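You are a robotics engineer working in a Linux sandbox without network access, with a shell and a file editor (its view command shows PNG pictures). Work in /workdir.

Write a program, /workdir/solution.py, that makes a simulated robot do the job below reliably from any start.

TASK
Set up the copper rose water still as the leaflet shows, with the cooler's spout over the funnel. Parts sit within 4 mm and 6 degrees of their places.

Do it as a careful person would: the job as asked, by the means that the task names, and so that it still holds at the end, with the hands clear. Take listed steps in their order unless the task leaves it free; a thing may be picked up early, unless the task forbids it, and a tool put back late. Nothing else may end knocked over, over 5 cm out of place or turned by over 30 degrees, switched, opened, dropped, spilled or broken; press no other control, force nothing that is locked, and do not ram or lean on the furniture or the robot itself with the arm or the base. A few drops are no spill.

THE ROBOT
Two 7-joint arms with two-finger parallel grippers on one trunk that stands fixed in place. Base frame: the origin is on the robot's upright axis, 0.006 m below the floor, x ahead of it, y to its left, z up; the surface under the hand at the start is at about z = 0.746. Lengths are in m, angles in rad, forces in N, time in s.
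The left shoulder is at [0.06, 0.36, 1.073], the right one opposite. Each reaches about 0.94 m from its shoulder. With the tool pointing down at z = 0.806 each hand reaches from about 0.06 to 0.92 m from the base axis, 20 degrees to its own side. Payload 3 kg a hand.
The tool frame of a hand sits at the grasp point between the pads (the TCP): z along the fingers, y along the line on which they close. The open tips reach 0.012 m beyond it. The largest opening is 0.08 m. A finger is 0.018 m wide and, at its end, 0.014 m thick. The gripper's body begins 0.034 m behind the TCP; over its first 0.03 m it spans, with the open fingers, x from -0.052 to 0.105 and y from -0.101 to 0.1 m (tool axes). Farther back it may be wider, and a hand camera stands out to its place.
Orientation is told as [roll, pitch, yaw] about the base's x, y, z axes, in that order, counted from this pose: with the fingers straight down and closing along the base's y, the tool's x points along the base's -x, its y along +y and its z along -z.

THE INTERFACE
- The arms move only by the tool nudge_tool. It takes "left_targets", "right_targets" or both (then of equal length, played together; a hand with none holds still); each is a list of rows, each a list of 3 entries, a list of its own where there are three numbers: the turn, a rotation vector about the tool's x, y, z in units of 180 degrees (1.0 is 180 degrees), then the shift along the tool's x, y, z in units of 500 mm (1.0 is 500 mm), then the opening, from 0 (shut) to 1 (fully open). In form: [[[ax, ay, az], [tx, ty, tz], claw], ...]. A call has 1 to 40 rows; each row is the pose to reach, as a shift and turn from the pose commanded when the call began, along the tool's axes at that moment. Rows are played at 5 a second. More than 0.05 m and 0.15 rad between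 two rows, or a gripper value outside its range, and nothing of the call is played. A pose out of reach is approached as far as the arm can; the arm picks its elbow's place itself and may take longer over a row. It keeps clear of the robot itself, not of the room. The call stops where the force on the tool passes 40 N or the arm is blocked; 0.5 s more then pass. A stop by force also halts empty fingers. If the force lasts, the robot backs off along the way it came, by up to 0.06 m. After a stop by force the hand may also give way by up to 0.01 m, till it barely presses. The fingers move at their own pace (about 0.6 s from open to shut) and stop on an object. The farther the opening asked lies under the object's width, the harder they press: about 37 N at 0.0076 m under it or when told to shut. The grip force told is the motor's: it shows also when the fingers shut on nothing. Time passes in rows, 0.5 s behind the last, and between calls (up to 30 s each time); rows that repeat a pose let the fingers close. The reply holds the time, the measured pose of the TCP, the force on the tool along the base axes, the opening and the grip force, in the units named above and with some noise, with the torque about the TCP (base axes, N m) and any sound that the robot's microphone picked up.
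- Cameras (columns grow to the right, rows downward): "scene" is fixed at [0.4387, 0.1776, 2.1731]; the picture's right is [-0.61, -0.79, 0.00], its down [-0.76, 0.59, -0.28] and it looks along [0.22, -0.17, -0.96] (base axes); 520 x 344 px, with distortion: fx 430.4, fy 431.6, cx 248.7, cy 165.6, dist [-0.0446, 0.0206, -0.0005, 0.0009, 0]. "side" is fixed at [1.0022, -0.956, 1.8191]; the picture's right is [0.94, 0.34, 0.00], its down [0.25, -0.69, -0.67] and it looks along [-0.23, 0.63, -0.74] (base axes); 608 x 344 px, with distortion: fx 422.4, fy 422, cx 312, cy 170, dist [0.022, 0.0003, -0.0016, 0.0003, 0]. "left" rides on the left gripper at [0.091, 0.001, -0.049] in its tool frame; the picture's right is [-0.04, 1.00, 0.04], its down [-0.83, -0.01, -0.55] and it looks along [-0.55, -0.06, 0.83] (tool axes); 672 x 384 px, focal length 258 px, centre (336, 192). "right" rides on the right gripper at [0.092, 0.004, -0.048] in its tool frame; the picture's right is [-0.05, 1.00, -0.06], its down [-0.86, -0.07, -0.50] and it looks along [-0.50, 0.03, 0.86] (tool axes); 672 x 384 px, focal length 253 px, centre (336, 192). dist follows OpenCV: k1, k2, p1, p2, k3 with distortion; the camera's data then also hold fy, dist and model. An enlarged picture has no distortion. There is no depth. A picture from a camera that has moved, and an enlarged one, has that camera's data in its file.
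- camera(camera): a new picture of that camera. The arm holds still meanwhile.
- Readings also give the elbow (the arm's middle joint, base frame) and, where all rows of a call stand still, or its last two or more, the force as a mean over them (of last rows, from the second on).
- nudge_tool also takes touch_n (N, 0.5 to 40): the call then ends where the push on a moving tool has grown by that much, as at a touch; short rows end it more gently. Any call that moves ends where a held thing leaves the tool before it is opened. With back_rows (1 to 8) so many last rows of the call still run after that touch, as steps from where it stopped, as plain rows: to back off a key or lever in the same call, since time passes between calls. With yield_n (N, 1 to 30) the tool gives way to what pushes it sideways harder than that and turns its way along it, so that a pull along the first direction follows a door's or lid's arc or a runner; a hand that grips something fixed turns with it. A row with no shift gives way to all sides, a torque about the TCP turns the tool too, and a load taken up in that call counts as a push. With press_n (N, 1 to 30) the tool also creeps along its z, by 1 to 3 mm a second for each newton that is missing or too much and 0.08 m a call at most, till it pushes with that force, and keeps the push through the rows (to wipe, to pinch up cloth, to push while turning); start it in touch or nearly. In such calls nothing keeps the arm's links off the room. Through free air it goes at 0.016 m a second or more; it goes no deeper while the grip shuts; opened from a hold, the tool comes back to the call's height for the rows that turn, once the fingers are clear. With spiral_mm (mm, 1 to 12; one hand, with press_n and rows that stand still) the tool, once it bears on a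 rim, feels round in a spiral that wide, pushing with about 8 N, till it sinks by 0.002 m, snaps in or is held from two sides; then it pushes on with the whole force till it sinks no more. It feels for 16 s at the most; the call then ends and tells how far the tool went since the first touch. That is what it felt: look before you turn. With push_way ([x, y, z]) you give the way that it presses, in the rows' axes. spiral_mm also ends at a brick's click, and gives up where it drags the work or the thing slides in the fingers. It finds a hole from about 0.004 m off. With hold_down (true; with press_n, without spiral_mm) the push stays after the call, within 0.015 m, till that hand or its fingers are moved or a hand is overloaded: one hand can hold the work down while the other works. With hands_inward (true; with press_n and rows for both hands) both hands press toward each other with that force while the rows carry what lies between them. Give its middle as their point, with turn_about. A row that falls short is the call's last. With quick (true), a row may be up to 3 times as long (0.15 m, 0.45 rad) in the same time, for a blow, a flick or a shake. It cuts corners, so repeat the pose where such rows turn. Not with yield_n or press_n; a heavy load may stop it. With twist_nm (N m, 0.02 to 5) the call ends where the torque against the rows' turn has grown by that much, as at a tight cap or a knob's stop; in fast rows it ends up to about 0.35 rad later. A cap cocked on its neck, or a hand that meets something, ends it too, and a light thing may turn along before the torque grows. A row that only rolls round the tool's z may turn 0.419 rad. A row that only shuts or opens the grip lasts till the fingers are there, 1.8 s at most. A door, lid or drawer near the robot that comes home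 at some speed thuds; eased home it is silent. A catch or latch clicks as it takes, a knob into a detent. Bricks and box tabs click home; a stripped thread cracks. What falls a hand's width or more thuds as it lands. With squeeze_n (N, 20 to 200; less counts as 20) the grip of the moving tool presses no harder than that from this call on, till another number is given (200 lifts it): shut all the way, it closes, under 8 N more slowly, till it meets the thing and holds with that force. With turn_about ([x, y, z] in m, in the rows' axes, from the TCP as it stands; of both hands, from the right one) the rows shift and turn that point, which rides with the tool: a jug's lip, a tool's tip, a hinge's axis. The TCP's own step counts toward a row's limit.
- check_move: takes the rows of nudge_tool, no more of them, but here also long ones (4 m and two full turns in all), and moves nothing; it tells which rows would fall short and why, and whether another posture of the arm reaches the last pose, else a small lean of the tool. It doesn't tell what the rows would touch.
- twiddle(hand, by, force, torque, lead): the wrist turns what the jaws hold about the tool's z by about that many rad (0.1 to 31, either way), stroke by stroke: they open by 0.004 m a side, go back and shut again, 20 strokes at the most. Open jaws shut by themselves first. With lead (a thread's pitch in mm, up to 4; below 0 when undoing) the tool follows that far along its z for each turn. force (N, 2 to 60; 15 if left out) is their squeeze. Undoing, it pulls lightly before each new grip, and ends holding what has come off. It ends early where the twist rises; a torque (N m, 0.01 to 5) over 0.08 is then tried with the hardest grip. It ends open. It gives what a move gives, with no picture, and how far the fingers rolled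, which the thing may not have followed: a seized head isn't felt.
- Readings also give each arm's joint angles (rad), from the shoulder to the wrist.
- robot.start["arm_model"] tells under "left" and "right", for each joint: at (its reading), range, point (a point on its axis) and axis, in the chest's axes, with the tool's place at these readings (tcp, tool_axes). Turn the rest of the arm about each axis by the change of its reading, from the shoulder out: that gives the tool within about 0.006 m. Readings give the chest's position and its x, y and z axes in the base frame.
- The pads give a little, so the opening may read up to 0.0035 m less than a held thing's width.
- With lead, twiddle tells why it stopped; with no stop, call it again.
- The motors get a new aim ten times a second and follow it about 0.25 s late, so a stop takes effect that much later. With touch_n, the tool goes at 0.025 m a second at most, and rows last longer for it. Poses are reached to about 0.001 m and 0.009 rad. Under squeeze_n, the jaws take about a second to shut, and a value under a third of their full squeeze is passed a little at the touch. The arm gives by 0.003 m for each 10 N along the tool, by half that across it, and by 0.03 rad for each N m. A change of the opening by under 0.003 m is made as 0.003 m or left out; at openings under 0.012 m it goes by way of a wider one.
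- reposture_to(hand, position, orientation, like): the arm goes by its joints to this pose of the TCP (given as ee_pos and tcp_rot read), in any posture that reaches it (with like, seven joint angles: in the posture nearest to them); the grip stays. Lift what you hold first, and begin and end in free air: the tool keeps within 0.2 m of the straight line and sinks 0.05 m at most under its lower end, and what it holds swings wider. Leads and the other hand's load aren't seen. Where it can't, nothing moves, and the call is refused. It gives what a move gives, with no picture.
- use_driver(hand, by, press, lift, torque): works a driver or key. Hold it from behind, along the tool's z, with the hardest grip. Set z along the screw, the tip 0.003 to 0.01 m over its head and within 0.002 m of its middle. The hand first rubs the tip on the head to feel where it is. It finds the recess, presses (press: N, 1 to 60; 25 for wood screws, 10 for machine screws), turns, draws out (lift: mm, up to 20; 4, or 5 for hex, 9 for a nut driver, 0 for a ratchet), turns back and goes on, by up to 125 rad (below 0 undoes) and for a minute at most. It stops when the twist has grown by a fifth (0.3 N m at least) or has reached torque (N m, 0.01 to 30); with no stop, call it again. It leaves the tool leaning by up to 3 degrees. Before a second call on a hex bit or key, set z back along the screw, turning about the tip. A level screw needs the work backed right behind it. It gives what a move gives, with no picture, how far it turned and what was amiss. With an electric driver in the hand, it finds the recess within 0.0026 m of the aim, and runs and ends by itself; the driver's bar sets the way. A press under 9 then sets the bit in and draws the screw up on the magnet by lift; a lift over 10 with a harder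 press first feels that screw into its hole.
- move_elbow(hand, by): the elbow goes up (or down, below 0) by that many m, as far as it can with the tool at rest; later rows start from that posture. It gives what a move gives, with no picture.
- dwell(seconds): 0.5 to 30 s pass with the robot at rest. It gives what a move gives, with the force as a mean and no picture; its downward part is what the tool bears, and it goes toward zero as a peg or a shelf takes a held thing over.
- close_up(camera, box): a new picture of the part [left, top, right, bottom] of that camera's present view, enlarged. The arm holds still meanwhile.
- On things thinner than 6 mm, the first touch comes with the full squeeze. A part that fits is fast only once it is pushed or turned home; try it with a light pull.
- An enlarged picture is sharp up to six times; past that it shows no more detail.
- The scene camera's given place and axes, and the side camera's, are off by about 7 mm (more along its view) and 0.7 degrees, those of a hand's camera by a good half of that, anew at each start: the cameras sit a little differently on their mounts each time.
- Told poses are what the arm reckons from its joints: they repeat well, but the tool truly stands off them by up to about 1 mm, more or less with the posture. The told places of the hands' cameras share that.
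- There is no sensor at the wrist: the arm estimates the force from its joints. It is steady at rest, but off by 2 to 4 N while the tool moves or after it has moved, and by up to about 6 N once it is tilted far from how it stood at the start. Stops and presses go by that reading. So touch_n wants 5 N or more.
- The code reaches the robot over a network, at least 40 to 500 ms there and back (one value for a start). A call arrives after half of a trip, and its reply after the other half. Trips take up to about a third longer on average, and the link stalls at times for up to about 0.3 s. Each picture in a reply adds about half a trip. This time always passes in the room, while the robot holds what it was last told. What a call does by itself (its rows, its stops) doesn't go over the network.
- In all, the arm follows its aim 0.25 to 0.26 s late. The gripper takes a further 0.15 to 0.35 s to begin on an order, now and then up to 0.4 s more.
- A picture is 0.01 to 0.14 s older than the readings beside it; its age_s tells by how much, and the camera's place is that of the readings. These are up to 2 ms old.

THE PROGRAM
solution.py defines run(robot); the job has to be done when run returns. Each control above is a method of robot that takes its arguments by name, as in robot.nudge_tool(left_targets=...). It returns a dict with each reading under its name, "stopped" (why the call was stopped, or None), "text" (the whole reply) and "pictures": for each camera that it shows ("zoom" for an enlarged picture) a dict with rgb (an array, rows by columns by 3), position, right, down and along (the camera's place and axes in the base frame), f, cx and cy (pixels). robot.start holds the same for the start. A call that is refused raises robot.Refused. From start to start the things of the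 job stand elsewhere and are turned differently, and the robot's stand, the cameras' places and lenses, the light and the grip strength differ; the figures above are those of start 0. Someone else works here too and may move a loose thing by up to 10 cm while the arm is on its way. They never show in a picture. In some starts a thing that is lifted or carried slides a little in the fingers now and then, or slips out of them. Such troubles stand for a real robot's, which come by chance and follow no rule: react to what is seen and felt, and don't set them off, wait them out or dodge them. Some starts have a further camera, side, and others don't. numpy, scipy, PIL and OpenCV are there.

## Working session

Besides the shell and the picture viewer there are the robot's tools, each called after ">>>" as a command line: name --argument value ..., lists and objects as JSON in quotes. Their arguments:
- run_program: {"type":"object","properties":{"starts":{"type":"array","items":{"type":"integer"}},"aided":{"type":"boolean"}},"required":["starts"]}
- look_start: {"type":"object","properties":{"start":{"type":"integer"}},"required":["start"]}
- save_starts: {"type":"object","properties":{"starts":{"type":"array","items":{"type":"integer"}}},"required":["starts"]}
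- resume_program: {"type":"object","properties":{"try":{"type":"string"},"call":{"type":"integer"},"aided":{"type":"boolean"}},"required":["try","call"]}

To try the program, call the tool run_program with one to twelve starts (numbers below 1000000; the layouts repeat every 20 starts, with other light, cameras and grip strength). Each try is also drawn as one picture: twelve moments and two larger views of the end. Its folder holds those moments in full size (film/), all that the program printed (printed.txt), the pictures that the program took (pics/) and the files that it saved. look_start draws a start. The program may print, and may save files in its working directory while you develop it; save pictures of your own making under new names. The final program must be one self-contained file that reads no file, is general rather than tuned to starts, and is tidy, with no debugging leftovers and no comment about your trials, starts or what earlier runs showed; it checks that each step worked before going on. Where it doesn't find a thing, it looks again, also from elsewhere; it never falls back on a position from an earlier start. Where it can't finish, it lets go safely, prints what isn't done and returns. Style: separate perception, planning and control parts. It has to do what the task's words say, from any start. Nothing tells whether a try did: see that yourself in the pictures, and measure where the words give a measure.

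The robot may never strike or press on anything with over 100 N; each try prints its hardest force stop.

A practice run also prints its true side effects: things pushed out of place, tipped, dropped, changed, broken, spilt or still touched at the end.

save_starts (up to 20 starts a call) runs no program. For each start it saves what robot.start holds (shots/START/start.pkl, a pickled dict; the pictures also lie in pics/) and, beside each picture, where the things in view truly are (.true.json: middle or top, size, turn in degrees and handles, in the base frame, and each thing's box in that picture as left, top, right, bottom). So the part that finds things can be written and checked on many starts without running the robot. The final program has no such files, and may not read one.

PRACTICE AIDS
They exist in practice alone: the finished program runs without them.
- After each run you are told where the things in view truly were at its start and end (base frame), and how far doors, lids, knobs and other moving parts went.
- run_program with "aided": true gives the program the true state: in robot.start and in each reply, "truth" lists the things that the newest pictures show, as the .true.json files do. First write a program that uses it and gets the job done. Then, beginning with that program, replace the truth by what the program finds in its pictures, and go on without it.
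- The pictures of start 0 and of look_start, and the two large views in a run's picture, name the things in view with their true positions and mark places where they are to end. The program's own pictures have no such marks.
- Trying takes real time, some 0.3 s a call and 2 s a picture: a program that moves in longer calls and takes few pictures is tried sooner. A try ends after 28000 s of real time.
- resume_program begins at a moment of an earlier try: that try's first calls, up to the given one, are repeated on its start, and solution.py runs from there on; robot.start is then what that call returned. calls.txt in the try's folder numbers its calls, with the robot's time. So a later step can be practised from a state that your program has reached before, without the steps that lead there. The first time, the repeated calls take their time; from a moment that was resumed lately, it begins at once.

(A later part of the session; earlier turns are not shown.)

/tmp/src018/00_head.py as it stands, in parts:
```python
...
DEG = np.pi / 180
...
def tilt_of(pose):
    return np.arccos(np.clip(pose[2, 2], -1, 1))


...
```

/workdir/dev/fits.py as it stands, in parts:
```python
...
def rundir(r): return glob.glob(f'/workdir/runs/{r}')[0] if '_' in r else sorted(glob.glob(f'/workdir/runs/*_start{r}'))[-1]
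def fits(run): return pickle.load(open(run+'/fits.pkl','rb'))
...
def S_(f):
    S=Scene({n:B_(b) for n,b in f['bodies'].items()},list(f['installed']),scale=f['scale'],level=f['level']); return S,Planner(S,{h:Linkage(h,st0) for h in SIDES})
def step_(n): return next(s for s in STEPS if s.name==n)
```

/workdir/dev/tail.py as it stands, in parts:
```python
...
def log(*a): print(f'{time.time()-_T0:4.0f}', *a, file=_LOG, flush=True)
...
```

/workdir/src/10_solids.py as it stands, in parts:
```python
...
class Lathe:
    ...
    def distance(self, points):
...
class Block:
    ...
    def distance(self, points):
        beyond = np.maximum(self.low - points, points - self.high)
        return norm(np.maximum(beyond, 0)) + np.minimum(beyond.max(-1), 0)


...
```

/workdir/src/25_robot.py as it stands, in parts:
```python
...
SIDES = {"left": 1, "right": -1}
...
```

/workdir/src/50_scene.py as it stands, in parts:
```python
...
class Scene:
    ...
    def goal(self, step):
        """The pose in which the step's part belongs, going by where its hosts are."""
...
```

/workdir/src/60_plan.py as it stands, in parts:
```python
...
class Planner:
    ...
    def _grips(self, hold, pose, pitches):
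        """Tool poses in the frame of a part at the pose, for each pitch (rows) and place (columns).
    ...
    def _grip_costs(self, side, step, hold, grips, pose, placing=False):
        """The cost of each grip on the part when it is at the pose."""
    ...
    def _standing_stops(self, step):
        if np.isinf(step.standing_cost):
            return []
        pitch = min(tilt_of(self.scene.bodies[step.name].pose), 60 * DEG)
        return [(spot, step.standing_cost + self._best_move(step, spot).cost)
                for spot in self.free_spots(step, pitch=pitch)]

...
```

```bash
cd /workdir && cat > tools/sq.sh <<'E'
#!/bin/bash
# sq.sh RUNDIR FROMREGEX TOREGEX : condensed log between
awk -v a="$2" -v b="$3" '$0~a{f=1} f{print} $0~b{if(f) exit}' /workdir/runs/$1/log.txt | sed -E 's/ q \[[^]]*\]//; s/^ *[0-9]+ +//; s/ +/ /g; s/ t[0-9]+ / /; s/stopped in row [0-9]+ \([a-z ]*\)://; s/\{.touch_n.: ([0-9]+)\}/T\1/' | cut -c1-140
E
chmod +x tools/sq.sh
echo 15; tools/sq.sh 021_start15 '== board' '== burner' | grep -E '==|RESULT|T15'; echo 14; grep -E 'SETBACK|NOTE' runs/021_start14/log.txt | cut -c1-150; tools/sq.sh 021_start14 'SETBACK the thermo' 'SETBACK the left' | grep -v "mv c" ; grep -B3 'SETBACK the left' runs/021_start14/log.txt | cut -c1-200;  grep -B4 'SETBACK the cooler' runs/021_start14/log.txt | cut -c1-150; echo 16; tools/sq.sh 021_start16 '== thermo' 'no hand' | grep -vE "mv c.*(103[0-9]|102[0-9]|1[123][0-9][0-9])\.[0-9 ]?\] \["; echo 19;  tools/sq.sh 021_start19 '== coil' 'no hand' | grep -v "mv c"
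```

```text
15
== board left hold 0 cost 4.0 pitch,yaw [ 24. -134.7] SPOT [812.3 44.6 758.9] board
mv c64 l n13 T15 [811.3 43.3 775.4] [ -0.1 24. -158.1] F [ 1.5 -0.7 0.1] w 52.1 
RESULT board off [-3.3 -2.1 0.4] tilt 0.1 yaw 17.7 q 0.89
== burner left hold 0 cost 4.7 pitch,yaw [ 12. -160.] 
14
 283 SETBACK the petal sieve is not where it was
 398 SETBACK the thermometer is not where it was
 717 NOTE SLIPOUT boiler c347 [915.   93.6 850.2]
 717 SETBACK the left hand was stopped on its way
 814   NOTE fallen #77 BOILER q 0.83 [909.7 144.5 782.9] tilt 0
1248 NOTE SLIPOUT cooler c632 [ 735.2 -388.5  838.1]
1249   load #147 q 0.45 rot [ 1.  -1.3  0.6] foot [ -2.6  -1.3 -31.8] tilt [-1.3 -1. ] NOTE cooler slid
1249 SETBACK the cooler was not made out in the fingers
1250 SETBACK the cooler slipped out of the fingers
1358   NOTE fallen #152 COOLER q 0.72 [ 728.3 -394.6  785.6] tilt 0
1529   load #176 q 0.80 rot [ 2.7 -0.9  0.9] foot [1.  5.8 3.1] tilt [-0.9 -2.6] NOTE pipe slid
SETBACK the thermometer is not where it was
posture c175 [ 450.1 -359.8 1330.2] 
gone 0.55 burner #27
gone 0.5 burner #28
stock #28 scale 0.9767 level 0.7493 missing []
plan #29
== second leg right hold 0 cost 4.6 pitch,yaw [ 18. 224.5] 
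posture c189 [ 449.6 359.9 1330.1] 
fit #30 board 2 q 0.82 d [ 0. -0.2 0.1] at [ 805. -161. 763.9] tilt [0.1 0.2] yaw -120.8
fit #31 second leg 1 q 0.84 d [1. 0.3 0.3] at [645.1 93.8 799.4] tilt [0. 0.] yaw 54.5
fit #32 second leg 1 q 0.96 d [ 0.1 -0.1 0.8] at [645.2 93.7 800.2] tilt [0. 0.] yaw 54.5
fit #33 second leg 1 q 0.94 d [-0.2 -0.4 -0.9] at [645.1 93.4 799.4] tilt [0. 0.] yaw 54.5
load #34 q 0.93 rot [-0.3 0.1 0. ] foot [-0.4 -0.2 0.3] tilt [0.1 0.3] 
load #35 q 0.91 rot [ 0.1 -0.1 0. ] foot [ 0.1 0.2 -0.3] tilt [0.2 0.1] 
RELEASE off [ 0.3 -0.3 0.7] F [1.1 0.4 0.8]
fit #36 second leg 2 q 0.91 d [ 0.3 -0.1 0.6] at [842.3 -49.6 799.6] tilt [-0.2 -0.1] yaw 19.2
RESULT second leg off [ 0.4 -0. 0.6] tilt 0.2 yaw -0.0 q 0.91
plan #37
== third leg right hold 0 cost 3.4 pitch,yaw [-6. 4.5] 
fit #38 board 2 q 0.89 d [-0.3 -0.1 -0.5] at [ 804.7 -161.1 763.4] tilt [-0.1 0. ] yaw -120.9
fit #39 third leg 1 q 0.96 d [-0.2 -0.9 1. ] at [669.5 128.4 800.1] tilt [0. 0.] yaw 54.5
fit #40 third leg 1 q 0.94 d [ 0.2 0.2 -0.4] at [669.7 128.6 799.6] tilt [0. 0.] yaw 54.5
fit #41 third leg 1 q 0.93 d [ 0.6 0.1 -0.4] at [670.4 128.7 799.3] tilt [0. 0.] yaw 54.5
load #42 q 0.93 rot [ 0. 0.1 -0. ] foot [-0.1 -0.6 -0.3] tilt [0.1 0.1] 
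load #43 q 0.89 rot [0.1 0.1 0. ] foot [0.1 0.3 0. ] tilt [ 0.2 -0.1] 
RELEASE off [ 0.3 -0.3 0. ] F [1.2 1.5 1.2]
fit #44 third leg 2 q 0.87 d [-0.7 -0.7 0.3] at [ 796. -125.8 799.3] tilt [0.8 0. ] yaw 59.1
RESULT third leg off [-1.4 -0.8 0.3] tilt 0.8 yaw -0.0 q 0.87
plan #45
== column left hold 0 cost 22.9 pitch,yaw [ 0. -20.] SPOT [699. 351.9 749.3]
posture c245 [ 449.7 -359.8 1330.3] 
fit #46 column 1 q 0.83 d [-0.9 0. -0.4] at [772.5 79.1 779.1] tilt [0. 0.] yaw 0.0
fit #47 column 1 q 0.86 d [ 0. -0.2 -0.4] at [772.5 78.9 778.7] tilt [0. 0.] yaw 0.0
fit #48 column 1 q 0.87 d [-0. 0. 0.] at [772.5 78.9 778.8] tilt [0. 0.] yaw 0.0
load #49 q 0.85 rot [0.1 0. 0. ] foot [ 0.1 1. -0.3] tilt [-0. -0.2] 
load #50 q 0.85 rot [ 0.1 -0.1 -0. ] foot [ 0.3 -0.1 0.2] tilt [ 0. -0.2] 
RELEASE off [ 0.5 1.1 -0.8] F [ 0. -1.6 1.7]
fit #51 column 2 q 0.83 d [ 0.4 1.3 -1. ] at [699.4 353.2 778.6] tilt [ 0. -0.1] yaw 20.0
RESULT column off [ 0.4 1.3 -1. ] tilt 0.1 yaw -0.0 q 0.83
plan #52
== ring left hold 0 cost 15.2 pitch,yaw [ 36. -155.4] SPOT [625.3 239.8 749.3]
fit #53 ring 1 q 0.84 d [ 0.2 0.1 -0.8] at [878. 104.8 753.2] tilt [0. 0.] yaw 14.4
fit #54 ring 1 q 0.77 d [ 0. -0.3 0.1] at [878. 104.4 753.3] tilt [0. 0.] yaw 14.4
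fit #55 ring 1 q 0.79 d [0.2 0.1 0. ] at [878.2 104.5 753.4] tilt [0. 0.] yaw 14.5
load #56 q 0.87 rot [-0.4 0.9 0.2] foot [-0.6 0. 0.4] tilt [0.9 0.4] 
load #57 q 0.87 rot [-0. 0. -0.] foot [ 0.4 -0.1 -0.3] tilt [0.1 0.3] 
RELEASE off [ 0.1 -0.8 -0.1] F [ 1.5 -1.2 0.7]
fit #58 ring 2 q 0.82 d [ 0.4 -0.6 -0.6] at [625.6 239.2 753.5] tilt [-0. 0.3] yaw 45.1
RESULT ring off [ 0.4 -0.7 -0.6] tilt 0.3 yaw 0.1 q 0.82
plan #59
== ring right hold 0 cost 4.1 pitch,yaw [ 17.8 215.2] 
fit #60 first leg 2 q 0.89 d [ 0.4 -0.7 -0.1] at [ 884.3 -126.9 799.8] tilt [0. 0.2] yaw -30.9
fit #61 second leg 2 q 0.87 d [-0.2 -0.5 -0.1] at [842.1 -50.1 799.5] tilt [-0. 0.2] yaw 19.2
fit #62 third leg 2 q 0.88 d [ 0.9 -0. 0.5] at [ 796.8 -125.8 799.9] tilt [0.2 0.2] yaw 59.1
fit #63 ring 1 q 0.85 d [ 1.2 -0.6 0.9] at [626.9 238.6 754.4] tilt [-0. 0.3] yaw 45.0
fit #64 ring 1 q 0.83 d [-0.1 0.3 -0. ] at [626.8 238.8 754.4] tilt [-0. 0.3] yaw 45.0
fit #65 ring 1 q 0.83 d [ 0.1 0.2 -0.1] at [626.8 239.1 754.3] tilt [-0. 0.3] yaw 45.0
load #66 q 0.84 rot [ 0.1 0.1 -0.3] foot [-0.3 -0.6 -0.4] tilt [-0.2 0.6] 
load #67 q 0.79 rot [ 0. -0.1 0. ] foot [-0.2 0.4 0.2] tilt [-0.2 0.2] 
RELEASE off [0.2 0.1 0. ] F [ 1. -0.4 -0.1]
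fit #68 ring 2 q 0.72 d [ 0.2 -0.3 -0.1] at [ 841.3 -101.1 838.6] tilt [ 0. -0.1] yaw -0.8
RESULT ring off [ 0.2 -0.3 -0.1] tilt 0.2 yaw 0.1 q 0.72
plan #69
== boiler left hold 0 cost 4.6 pitch,yaw [ 42. -140.] 
fit #70 ring 2 q 0.83 d [-0.7 0.7 -1.3] at [ 840.6 -100.4 837.3] tilt [ 0.1 -0.2] yaw -0.7
fit #71 boiler 1 q 0.79 d [ 0.4 0.5 -1.5] at [888.5 218.5 782.8] tilt [0. 0.] yaw 0.0
fit #72 boiler 1 q 0.84 d [-0.4 -0.3 -0.2] at [888.1 218.2 782.6] tilt [0. 0.] yaw 0.0
fit #73 boiler 1 q 0.87 d [ 0.3 -0.4 0.3] at [888.3 217.8 783. ] tilt [0. 0.] yaw 0.0
load #74 q 0.89 rot [-0. 0.3 -0. ] foot [-0.7 0.1 0.1] tilt [0.3 0. ] 
NOTE SLIPOUT boiler c347 [915. 93.6 850.2]
SETBACK the left hand was stopped on its way
 714   load #74 q 0.89 rot [-0.   0.3 -0. ] foot [-0.7  0.1  0.1] tilt [0.3 0. ] 
 717      mv c347 t886 l n22  [915.   93.6 850.2] [  -0.5   42.  -167.8] F [ 1.3 -0.8  0.3] w 0.0 q [ 0.4  1.3 -0.2  0.7 -0.4  0.5 -2.2] STOP stopped in row 7 (left hand): the held thing left the tool
 717 NOTE SLIPOUT boiler c347 [915.   93.6 850.2]
 717 SETBACK the left hand was stopped on its way
1246      mv c631 t1564 r n5  [ 735.3 -388.4  807.6] [ 0.1  6.  30.8] F [1.1 2.  0.5] w 60.1 q [ 0.1  0.8 -0.1  1.6  0.   0.9 -0.6] 
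1248      mv c632 t1566 r n9  [ 735.2 -388.5  838.1] [ 0.1  6.  30.7] F [0.7 1.2 0. ] w 41.9 q [ 0.1  0.7 -0.1  1.6  0.   0.9 -0.6] STOP stopped in ro
1248 NOTE SLIPOUT cooler c632 [ 735.2 -388.5  838.1]
1249   load #147 q 0.45 rot [ 1.  -1.3  0.6] foot [ -2.6  -1.3 -31.8] tilt [-1.3 -1. ] NOTE cooler slid
1249 SETBACK the cooler was not made out in the fingers
1250      mv c634 t1569 r n6  [ 735.2 -388.5  838.1] [ 0.1  6.  30.7] F [0.7 1.1 0.1] w 0.0 q [ 0.1  0.7 -0.1  1.6  0.   0.9 -0.6] 
1250 SETBACK the cooler slipped out of the fingers
16
== thermometer right hold 0 cost 5.3 pitch,yaw [ 36. -47.8] 
posture c527 [ 450.1 -359.8 1330.2] 
mv c529 r n19 [ 753.8 54.9 1082.4] [ 0.2 35.8 -153. ] F [-2.4 -0.2 0.2] w 80.0 
mv c531 r n8 [ 785.9 -7.5 1082.2] [ 0.2 35.8 -153. ] F [-2.8 -0.6 0. ] w 80.0 
fit #133 pipe 2 q 0.84 d [-0.4 -0.5 0.9] at [845.1 41.3 984. ] tilt [0.5 0.4] yaw -82.8
mv c534 r n18 [ 701.8 -134.2 1082.5] [ 0.4 35.9 101.5] F [-3.1 0.1 -0.8] w 80.0 
mv c535 r n18 [ 686.6 -275.1 1082.2] [ -0.3 36.2 -10.8] F [-1.1 0.8 1.3] w 80.0 
mv c536 r n17 [ 768.7 -313.3 844.6] [ -0.3 36.2 -48. ] F [-0.1 -0.4 0.9] w 80.0 
mv c537 r n4 T15 [ 770.3 -312.9 845.6] [ 0.5 35.8 -47.6] F [-0.1 -1.1 0.9] w 80.0 
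fit #134 thermometer 1 q 0.90 d [-0.2 1. -1. ] at [ 736.9 -244.4 762.9] tilt [0. 0.] yaw 132.2
mv c539 r n8 [ 738.1 -246.1 833.3] [ 0.5 35.8 -47.6] F [-1.5 0.1 1.1] w 46.1 
fit #135 thermometer 1 q 0.72 d [ 0.7 -1.7 -0.1] at [ 737.6 -246.1 762.8] tilt [0. 0.] yaw 132.2
mv c542 r n14 T10 [ 739. -247.3 783.3] [ 0.5 35.8 -47.6] F [0.9 0.1 2.4] w 46.1 
fit #136 thermometer 1 q 0.68 d [ 0.9 -0.6 -0.5] at [ 738.5 -246.6 762.3] tilt [0. 0.] yaw 132.2
mv c544 r n4 T10 [ 740.4 -248.1 783. ] [ 0.4 35.8 -47.7] F [-0.4 0.3 3.1] w 46.1 
mv c545 r n5 [ 740.3 -248.2 783. ] [ 0.3 35.8 -47.7] F [0. 0. 1.8] w 26.7 
mv c546 r n12 [ 740.1 -247.8 832.8] [ 0.3 35.8 -47.7] F [-0.7 -0.8 -0.3] w 26.7 
load #137 q 0.85 rot [-4.8 -4.4 -0. ] foot [ 3.3 -3.8 -6.5] tilt [-4.4 4.8] NOTE thermometer slid
mv c548 r n18 [ 685.5 -120.8 847.9] [ 0. 38.5 58.1] F [-3.1 -1.7 -2.1] w 26.7 
mv c549 r n17 [746.7 -15.2 938.2] [ -0.1 41.1 144.6] F [-3.7 -0.5 -0.8] w 26.7 
mv c550 r n17 [ 840.3 59.5 1098. ] [ 0.4 42.7 -152.9] F [-2. -1.7 2.2] w 26.7 
load #138 q 0.82 rot [-2.5 5. 0. ] foot [-1.8 -1.2 2.1] tilt [4.6 2.4] NOTE thermometer slid
mv c552 r n9 T7 [ 838.7 59.4 1074.4] [ 0.4 47.8 -153. ] F [-2.6 -1.2 2.4] w 26.7 
mv c553 r n18 T7 [ 838.7 59.1 1060.6] [ 0.3 48.3 -153.1] F [-3.6 -1.3 2.5] w 26.7 STOP  the force on the tool change
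mv c554 r n11 T14 [ 840.6 58.6 1050.3] [ 0.6 48.1 -152.9] F [-4.2 -2.7 8.4] w 26.7 
RELEASE off [ 1. -0.3 -2.4] F [-4.2 -2.7 8.4]
mv c555 r n5 [ 840.6 58.6 1050.2] [ 0.6 48.1 -152.9] F [-3.3 -1.8 2.6] w 37.7 heard=thud
mv c557 r n10 [ 840.1 59.1 1085.8] [ 0.3 47.4 -153.1] F [-4. -0.7 -0.7] w 37.7 
mv c558 r n10 [ 751.2 14.1 1089.7] [ 0.3 47.4 -153.1] F [-2.6 -0.8 0.1] w 37.7 
fit #139 thermometer 2 q 0.35 d [-6.1 5.7 -0.9] at [ 836.8 66.2 1026.9] tilt [-0.2 0.2] yaw 26.9
SETBACK the thermometer is not where it was
RESULT thermometer off [0. 0. 0.] tilt 0.0 yaw 0.0 q 0.35
posture c579 [ 449.9 -360. 1330.1] 
gone 0.55 burner #141
stock #141 scale 0.9356 level 0.7452 missing ['thermometer']
leads thermometer [809. 28. 779.5] [811. -94. 758.9] [833. 152. 779.5] [799. -6. 758.9]
mv c594 l n15 [ 747. 47.4 1017.7] [ 0.1 -8.4 -86. ] F [ 1.4 -0.1 0. ] w 80.0 
mv c596 l n21 [759.7 27.9 942.6] [-0.1 -8.5 0. ] F [ 1.7 -1. -0.5] w 80.0 
mv c598 l n20 [759.1 18.1 987.7] [-0.3 -8.6 85.8] F [0.7 0.1 0.2] w 80.0 
NOTE fallen #142 THERMOMETER q 0.61 [809.2 26.9 781.2] tilt 92
plan #143
SETBACK no hand can bring the thermometer to its place
19
```

```bash
cd /workdir && cat > dev/why.py <<'E'
from fits import *
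# why.py START NAME [k]: which obstacles block taking / placing
F,T=fits(rundir(sys.argv[1])); n=sys.argv[2]; i=[i for i,f in enumerate(F) if f['kind']=='plan' and f['name']==n][int(sys.argv[3]) if len(sys.argv)>3 else -1]
S,P=S_(F[i]); st=step_(n); p=S.bodies[n].pose; print('#',i,S.bodies[n].middle*1e3,'axis',p[:3,2],'goal',S.goal(st)[:3,3]*1e3)
k=54+6*round(tilt_of(p)/(6*DEG)); A=np.arange(-k,k+1,6)
for side in SIDES:
  for hold in st.holds:
    G=P._grips(hold,p,A*DEG); print(side,hold.width,'take',A[np.isfinite(P._grip_costs(side,st,hold,G,p).min(1))],'place',A[np.isfinite(P._grip_costs(side,st,hold,G,S.goal(st),True).min(1))])
print('near',{m:round(b.distance(S.bodies[n].filling).min()*1e3) for m,b in S.bodies.items() if m!=n and b.distance(S.bodies[n].filling).min()<.08})
print('stops',[(np.round(s[:2,3]*1e3),round(c,1)) for s,c in P._standing_stops(st)])
E
python dev/why.py 19 coil; python dev/why.py 16 thermometer; python dev/why.py 16 thermometer 0; python dev/fits.py 16 3 134 135 136 137 138 139:0
```

```text
# 162 [ 723.85 -197.6   740.14] axis [-0.01 -0.   -1.  ] goal [842.72 -90.7  860.51]
left 20 take [] place [-36  36]
left 50.8 take [] place []
right 20 take [] place [-54 -48 -42 -36 -30 -24 -18 -12  12  18  24  30  36  42  48  54  60  66  72  78]
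right 50.8 take [-180  180] place []
near {'table': -13, 'board': 64}
stops [(array([ 580., -134.]), np.float64(6.1)), (array([574.,  26.]), np.float64(6.1)), (array([562., 406.]), np.float64(8.7)), (array([ 594., -554.]), np.float64(6.0)), (array([619., 488.]), np.float64(8.7)), (array([ 694., -550.]), np.float64(6.0))]
# 169 [809.18  26.88 781.26] axis [ 0.76  0.65 -0.05] goal [ 842.96   60.56 1013.74]
left 29.4 take [] place [-54 -48 -42 -36 -30 -24 -18  18  24  30  36  42  48  54  60  66  72  78]
right 29.4 take [] place [-54 -48 -42 -36  36  42  48  54  60  66  72  78]
near {'table': 23, 'board': 2, 'burner': 35, 'third leg': 4, 'ring': 31, 'boiler': 37, 'sieve plate': 51, 'pillar': 27, 'cooler': 64}
stops []
# 132 [ 737.12 -245.41  763.92] axis [0. 0. 1.] goal [ 843.29   60.8  1013.02]
left 29.4 take [] place [-54 -48 -42 -36 -30 -24 -18  18  24  30  36  42  48  54]
right 29.4 take [-36 -30 -24 -18 -12  -6   0   6  12  18  24  30  36  42  48  54] place [-54 -48 -42 -36  36  42  48  54]
near {'table': 6, 'small parts rack': -9}
stops []
```

View /workdir/pics/m.png

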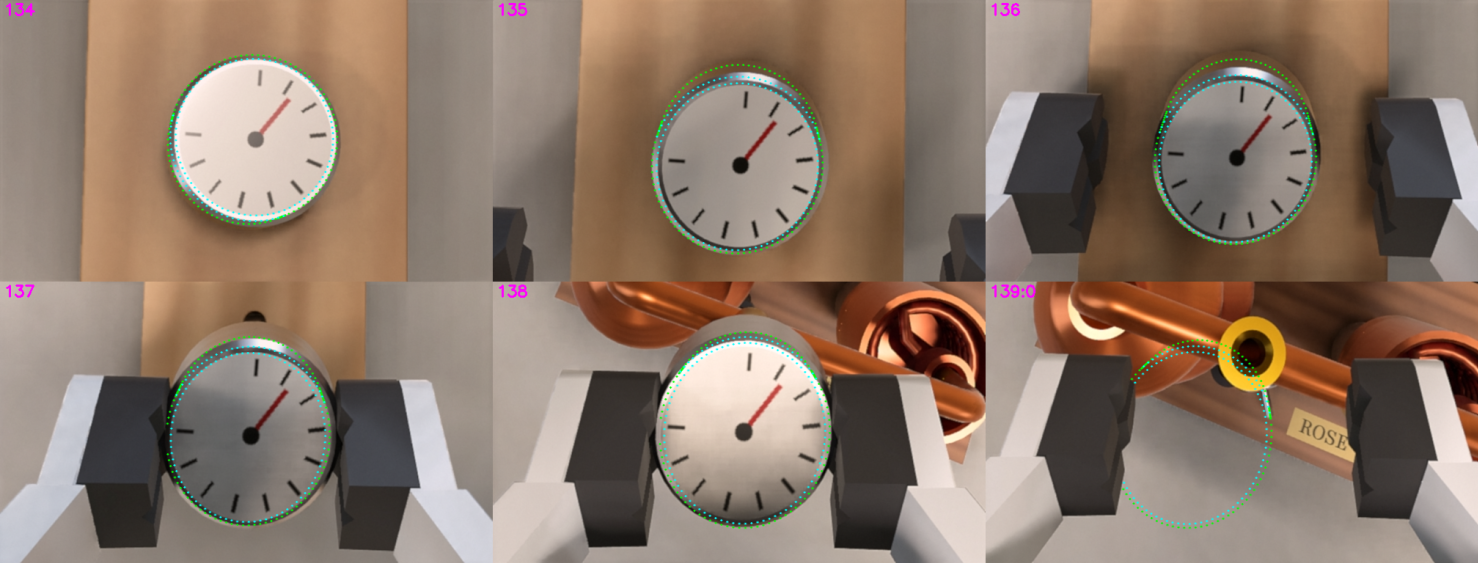

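```bash
cd /workdir && wc -l src/*.py && cat tools/ed.py tools/st.sh tools/sq.sh
```

```text
    94 src/00_head.py
   252 src/10_solids.py
   144 src/20_kit.py
   113 src/25_robot.py
   177 src/30_fit.py
   227 src/40_search.py
    36 src/45_calib.py
   183 src/50_scene.py
   381 src/60_plan.py
   126 src/70_arm.py
   382 src/80_job.py
  2115 total
import glob
def F(n): return glob.glob(f'/workdir/src/{n}_*.py')[0] if str(n).isdigit() else '/workdir/'+n
def sub(n,a,b,count=1):
    s=open(F(n)).read(); assert s.count(a)>=1 and (count==0 or s.count(a)==count),(n,a,s.count(a)); open(F(n),'w').write(s.replace(a,b))
def cut(n,a,b,new):
    """replace from the start of a up to (not including) b"""
    s=open(F(n)).read(); i=s.index(a); j=len(s) if b is None else s.index(b,i); open(F(n),'w').write(s[:i]+new+s[j:])
#!/bin/bash
# summary of run $1
for d in $(ls -d /workdir/runs/$1_start* | sort -V); do echo "${d##*/}: $(grep -c 'RESULT' $d/log.txt) results, $(grep -c ' stock' $d/log.txt) surveys, $(tail -n1 $d/log.txt | cut -c1-12)"; grep -E 'SETBACK|NOTE' $d/log.txt | cut -c1-120; done
#!/bin/bash
# sq.sh RUNDIR FROMREGEX TOREGEX : condensed log between
awk -v a="$2" -v b="$3" '$0~a{f=1} f{print} $0~b{if(f) exit}' /workdir/runs/$1/log.txt | sed -E 's/ q \[[^]]*\]//; s/^ *[0-9]+ +//; s/ +/ /g; s/ t[0-9]+ / /; s/stopped in row [0-9]+ \([a-z ]*\)://; s/\{.touch_n.: ([0-9]+)\}/T\1/' | cut -c1-140
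```

```bash
cd /workdir && cat src/80_job.py
```

```text
# ======================================================================================
# Control: the job
# ======================================================================================

ROUGH_TABLE_HEIGHT = 0.742
# Tool x, y, pitch and yaw from which the left hand overlooks its half of the table.
LOOKOUTS = ((0.60, 0.32, 0, 0), (0.74, 0.36, 0.15, -1.57), (0.76, 0.26, 0.35, -3.0),
            (0.68, 0.12, 0, -1.3), (0.62, 0.08, 0, 0), (0.72, 0.12, 0, 1.2))


def lookouts(side, tours_made):
    """Tool poses that overlook one half of the table, from a little elsewhere each time."""
    sign, aside = SIDES[side], (0, 0, 0.07, -0.05)[tours_made % 4]
    return tool_poses([(x, sign * (y + aside) - 0.06, 1.03, 0, pitch, sign * yaw)
                       for x, y, pitch, yaw in LOOKOUTS])


class Assembler:
    TOUCH = 7
    HOVER = 25 * MM
    TRIES = 8

    def __init__(self, robot):
        self.arms = {side: Arm(robot, side) for side in SIDES}
        self.scene = Scene()
        self.planner = Planner(self.scene, {side: arm.linkage for side, arm in self.arms.items()})
        self.tours_made = 0
        self.board_spot = None  # where the board has yet to be drawn
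        self.way_back = None  # the transfer that would return the held part, and its depth there

    # ---- moving about

    def travel(self, arm, pose):
        """Takes the hand through free air to the pose."""
        arm.fly(self.planner.way(arm.side, arm.aim, pose, max(arm.width, arm.opening), arm.load))

    def travel_near(self, arm, pose):
        width = max(arm.width, arm.opening)
        self.travel(arm, self.planner.free_pose(arm.side, pose, width, arm.load))

    @staticmethod
    def parked(arm):
        return norm(arm.pose[:3, 3] - parking(arm.side)) < 0.02

    def park(self, arm):
        if not self.parked(arm):
            self.travel(arm, tool_poses([*parking(arm.side), 0, 0, 0])[0])
            arm.straighten()

    def call_on(self, side):
        """The arm of that side, in a plain posture and with the other one out of its way."""
        for arm in self.arms.values():
            if arm.side != side or arm.wryness > 0.4:
                self.park(arm)
        return self.arms[side]

    def tour(self, side):
        """Takes a hand to each of its lookouts in turn."""
        arm = self.call_on(side)
        arm.opening = FULL_OPENING
        for pose in lookouts(side, self.tours_made):
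            self.travel_near(arm, pose)
            yield arm

    # ---- getting to know the table

    def get_acquainted(self):
        """Finds the table, the board and the parts, and how the cameras sit on the hands."""
        views, fingertips = {}, {}
        for side, arm in self.arms.items():
            pictures, tools = zip(*[(arm.picture(), arm.pose) for _ in self.tour(side)])
            fingertips[side] = fingertip_view(pictures), Body(OPEN_FINGERTIPS, tools[0])
            arm.mount = rough_mount(*fingertips[side])
            views[side] = [View(picture, arm.mount, fingers(tool, FULL_OPENING))
                           for picture, tool in zip(pictures, tools)]
        self.tours_made += 1
        all_views = sum(views.values(), [])
        table, _ = find_table(all_views, ROUGH_TABLE_HEIGHT)
        guess = Body(BOARD, frame((table.origin[2] + 0.021) * UP), 0.96)
        guess, _ = Survey(all_views, table).find(guess, slack=5 * MM)
        boards = []
        for side, arm in reversed(self.arms.items()):
            close_views = [arm.look_at(guess.middle, 0.15) for _ in self.tour(side)]
            arm.mount, board, quality = fit_mount(close_views, guess, *fingertips[side], arm.mount)
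            if quality < 0.6:
                raise Setback("the board was not found")
            boards.append(board)
            for view in views[side]:
                view.pose = view.told @ arm.mount
        board = replace(boards[0], scale=np.mean([board.scale for board in boards]))
        self.scene.furnish(all_views, table, board)
        self.scene.take_stock(Survey(all_views, self.scene.bodies["table"]))

    def look_around(self):
        """Looks the table over anew, and searches for the parts that are not where they were."""
        sides = sorted(SIDES, key=lambda side: self.parked(self.arms[side]))
        survey = Survey([arm.look() for side in sides for arm in self.tour(side)], self.scene.bodies["table"])
        self.tours_made += 1
        self.scene.update(survey)
        for step in STEPS:
            if step.name not in self.scene.bodies:
                self.search(step, survey)

    def inspect(self, point, arm=None):
        """Close views of a place from three sides."""
        arm = arm or self.call_on("left" if point[1] > 0 else "right")
        arm.opening, views = FULL_OPENING, []
        for tool in tool_poses([(0, 0, 0, 0, -0.15, yaw) for yaw in (-1.5, 0, 1.5)]):
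            self.travel_near(arm, vantage(point, tool, 0.23))
            views.append(arm.look_at(point, 0.085))
        return views

    def search(self, step, survey):
        """Follows up the leads to a lost part, its seat among them, till it is made out clearly."""
        part, places = self.scene.standing(step.shape), self.scene.leads(step, survey)
        if self.scene.hosts_ready(step):
            seated = part.at(self.scene.goal(step))
            likely = clarity_of(survey.views, seated, self.scene.near(seated.middle)) > 0.3
            places.insert(0 if likely else 1, seated.middle)
        finds = [(None, SEEN)]
        for place in places:
            finds.append(find_fallen(self.inspect(place), part, place, self.scene.near(place)))
            if not self.scene.has_room_for(finds[-1][0]):
                finds.pop()
            elif finds[-1][1] > 0.58:
                break
        found, _ = max(finds, key=lambda find: find[1])
        if found:
            self.scene.bodies[step.name] = found

    def check_surroundings(self, arm):
        for name in self.scene.gone([arm.look()], 0.25):
            raise Setback(f"the {name} is not where it was")

    def measure(self, name, views, **options):
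        if not self.scene.refine(name, views, **options):
            if name not in ("board", *self.scene.installed):
                self.scene.doubted.add(name)
            raise Setback(f"the {name} is not where it was")
        return self.scene.bodies[name]

    def examine(self, arm, name, tool, views=(), **options):
        """Measures a thing from over a tool pose, and from all round if its lugs don't show."""
        body = self.scene.bodies[name]
        self.travel_near(arm, vantage(body.middle, tool, 0.18))
        views = [*views, arm.look_at(body.corners)]
        body = self.measure(name, views, **options)
        if body.shape.lugs and lug_evidence(views, body, self.scene.around(name)) < 10:
            body = self.measure(name, self.inspect(body.middle, arm), **options)
        return body

    def measure_hosts(self, arm, transfer):
        """Looks at each seat of the part from two sides, with the hand turned as it will be there."""
        for joint, mouth in zip(transfer.step.joints, self.scene.mouths(transfer.step)):
            pose, views = vantage(mouth, transfer.release, 0.15), []
            for aside in (-0.035, 0.035):
                self.travel_near(arm, pose @ frame((0, aside, 0)))
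                views.append(arm.look_at(mouth, 0.05))
            self.measure(joint.host, views, pivot=mouth)

    # ---- taking a part

    def grasp(self, arm, transfer, wary):
        name, hold = transfer.step.name, transfer.hold
        wide, width, _ = openings(hold, self.scene.scale)
        part = self.examine(arm, name, self.scene.bodies[name].pose @ transfer.grip, tilt=0)
        arm.opening = wide
        self.travel(arm, raised(part.pose @ transfer.grip, 0.05))
        if wary:
            self.check_surroundings(arm)
        for _ in range(2):
            part = self.measure(name, [arm.look_at(part.corners)], tilt=0)
            target = part.pose @ transfer.grip
            if difference(arm.aim, target)[0] > 0.6 * MM:
                arm.move(target, 5 * MM, touch_n=10)
            if difference(arm.pose, target)[0] > 3 * MM:
                raise Setback(f"the hand met something on its way down to the {name}")
        arm.set_opening(width + 0.01 if hold.from_inside else 0.0)
        if abs(arm.width - width) > 5 * MM:
            arm.set_opening(wide)
            raise Setback(f"the fingers missed the {name}")
        self.scene.forget(name)
        arm.load = Body(transfer.step.shape, inverse(arm.pose) @ part.pose, part.scale)

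    def measure_load(self, arm, name):
        """Sees how the part sits in the fingers."""
        if arm.empty:
            raise Setback(f"the {name} slipped out of the fingers")
        held, quality = find_in_hand(arm.look_at_load(), arm.held, arm.pose)
        if quality < SEEN:
            raise Setback(f"the {name} was not made out in the fingers")
        arm.load = held.at(inverse(arm.pose) @ held.pose)

    # ---- placing a part

    def lower(self, arm, name, goal, depth, fall=0):
        """Brings the held part down to the goal, or to the fall over it; tells whether it got there."""
        def tool_at(height):
            return raised(goal @ inverse(arm.load.pose), height)

        self.travel(arm, arm.linkage.within_reach(tool_at(depth + self.HOVER)[None])[0])
        self.measure_load(arm, name)
        if arm.move(tool_at(depth + 4 * MM), 4 * MM, touch_n=self.TOUCH):
            for push in (self.TOUCH, 2 * self.TOUCH):
                arm.move(tool_at(fall or -7 * MM), 2 * MM, touch_n=push)
                if arm.empty or abs(arm.held.origin[2] - goal[2, 3] - fall) < 3 * MM:
                    return True
        arm.rise(goal[2, 3] + depth + self.HOVER - arm.held.origin[2])
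        return False

    def set_down(self, arm, transfer):
        """Takes the held part to its place or spot; returns its pose there."""
        step, in_place = transfer.step, transfer.spot is None
        depth, fall = np.array([step.depth, step.fall]) * MM * self.scene.scale * in_place
        for attempt in range(3):
            if in_place and attempt == 2:
                self.measure_hosts(arm, transfer)
            self.measure_load(arm, step.name)
            goal = self.scene.goal(step) if in_place else transfer.spot
            goal = goal @ self.planner.turn_to_place(transfer, arm.load, goal)
            if self.lower(arm, step.name, goal, depth, fall):
                return goal
        raise Setback(f"the {step.name} does not go into its seat")

    def open_jaws(self, arm, hold):
        """Opens the jaws, a little higher up if they are hemmed in."""
        gripping, released = arm.opening, openings(hold, self.scene.scale)[2]
        arm.set_opening(released)
        for _ in range(3):
            if not arm.empty:
                arm.set_opening(gripping)
                arm.rise(3 * MM)
                arm.set_opening(released)
        arm.load = None

    def let_go(self, arm, transfer, pose):
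        """Leaves the part and sees how it came to rest near the pose."""
        step = transfer.step
        self.open_jaws(arm, transfer.hold)
        shape = step.showing if step.showing and transfer.spot is None else step.shape
        part = self.scene.bodies[step.name] = Body(shape, pose, self.scene.scale)
        views = [arm.look_at(part.corners)]
        arm.rise(0.04)
        self.examine(arm, step.name, arm.aim, views, tilt=0.03)

    def slide(self, arm, transfer):
        """Draws the held thing over the table toward its spot; returns the pose that it came to."""
        start = arm.held.pose
        target = transfer.spot @ inverse(arm.load.pose)
        arm.move(raised(target, arm.aim[2, 3] - target[2, 3]), 2 * MM, touch_n=15)
        pose = find_swivel(arm.look_at_load(), arm.held, arm.pose[:3, 3]).pose
        others = set(transfer.sliding) - {transfer.step.name}
        self.scene.bodies.update(self.scene.moved(others, pose @ inverse(start)))
        return pose

    def carry_out(self, transfer, wary=False):
        """Makes the transfer; if wary, only while everything in view is where it was."""
        arm = self.call_on(transfer.side)
        arm.opening = FULL_OPENING
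        if transfer.spot is None:
            self.measure_hosts(arm, transfer)
            if wary:
                self.check_surroundings(arm)
        self.grasp(arm, transfer, wary)
        if transfer.sliding:
            self.let_go(arm, transfer, self.slide(arm, transfer))
            return
        lift = self.planner.lift(arm.held)
        self.way_back = replace(transfer, spot=arm.held.pose), lift - self.HOVER
        arm.rise(lift)
        self.let_go(arm, transfer, self.set_down(arm, transfer))

    # ---- after a setback

    def put_back(self, arm):
        """Returns the held part to where it came from; tells whether that worked."""
        transfer, depth = self.way_back
        try:
            arrived = self.lower(arm, transfer.step.name, transfer.spot, depth)
        except Setback:
            return False
        if arrived:
            self.let_go(arm, transfer, transfer.spot)
        return arrived

    def put_aside(self, arm):
        """Lowers the held part till it touches bare table, and leaves it there."""
        transfer, _ = self.way_back
        for spot in self.planner.free_spots(transfer.step)[:1]:
            foot = arm.held.middle * (1 - UP) + arm.held.bottom * UP
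            self.travel_near(arm, displaced(arm.aim, spot[:3, 3] - foot + 0.05 * UP))
        arm.move(raised(arm.aim, self.scene.level - arm.held.bottom - 0.01), 4 * MM, touch_n=self.TOUCH)
        self.open_jaws(arm, transfer.hold)
        arm.rise(0.1)

    def withdraw(self):
        """Empties the hands and takes them up, out of whatever they were at."""
        for arm in self.arms.values():
            if arm.load:
                self.scene.last_seen[self.way_back[0].step.name] = arm.held.middle
                if not arm.empty and not self.put_back(arm) and not arm.empty:
                    self.put_aside(arm)
            arm.load = None
            if arm.pose[2, 3] < self.scene.level + 0.38:
                arm.move(arm.over(0.06), 6 * MM, touch_n=2 * self.TOUCH)

    # ---- the whole job

    def advance(self, step, wary):
        """Makes one move toward getting the step done, or notes that it is."""
        if step.name not in self.scene.bodies:
            raise Setback(f"the {step.name} was not found")
        if not self.scene.seated(step):
            transfer = self.planner.transfer(step)
            if np.isinf(transfer.cost):
                self.scene.doubted.add(step.name)
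                raise Setback(f"no hand can bring the {step.name} to its place")
            self.carry_out(transfer, wary)
        if self.scene.seated(step):
            self.scene.installed.append(step.name)

    def prepare(self):
        """Gets to know the table, and settles where the board has to stand."""
        self.get_acquainted()
        if any(step.name not in self.scene.bodies for step in STEPS):
            self.look_around()
        self.board_spot = self.planner.place_for_board()

    def draw_board_near(self):
        for _ in range(4):
            slide = self.planner.board_move(self.board_spot)
            if not slide:
                break
            self.carry_out(slide)
        self.board_spot = None

    def check_spout(self):
        """Tells whether the spout is still over the funnel; if not, the cooler counts as undone."""
        step = next(step for step in STEPS if step.name == "cooler")
        self.measure(step.name, self.inspect(self.scene.bodies[step.name].lugs.middle))
        if not self.scene.seated(step):
            self.scene.installed.remove(step.name)
        return step.name in self.scene.installed

    def build(self):
        """Puts the parts in place in turn and looks them over; tells whether all was found right."""
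        tries, unsure = Counter(), False
        while tries[len(self.scene.installed)] < self.TRIES:
            tries[len(self.scene.installed)] += 1
            try:
                if not self.scene.bodies:
                    self.prepare()
                elif unsure or not self.scene.undone:
                    self.withdraw()
                    self.look_around()
                if self.board_spot is not None:
                    self.draw_board_near()
                if self.scene.undone:
                    self.advance(self.scene.undone[0], wary=not unsure)
                elif self.check_spout():
                    return True
                unsure = False
            except Setback as setback:
                print(f"Setback: {setback}.")
                unsure = True
        return False

    def stand_clear(self):
        self.withdraw()
        for arm in self.arms.values():
            self.park(arm)


def run(robot):
    assembler = Assembler(robot)
    done = assembler.build()
    try:
        assembler.stand_clear()
    except Setback as setback:
        print(f"The hands are not parked: {setback}.")
    undone = [step.name for step in assembler.scene.undone] or ["the last check"]
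    print("The still is set up." if done else f"Not done: {', '.join(undone)}.")
```

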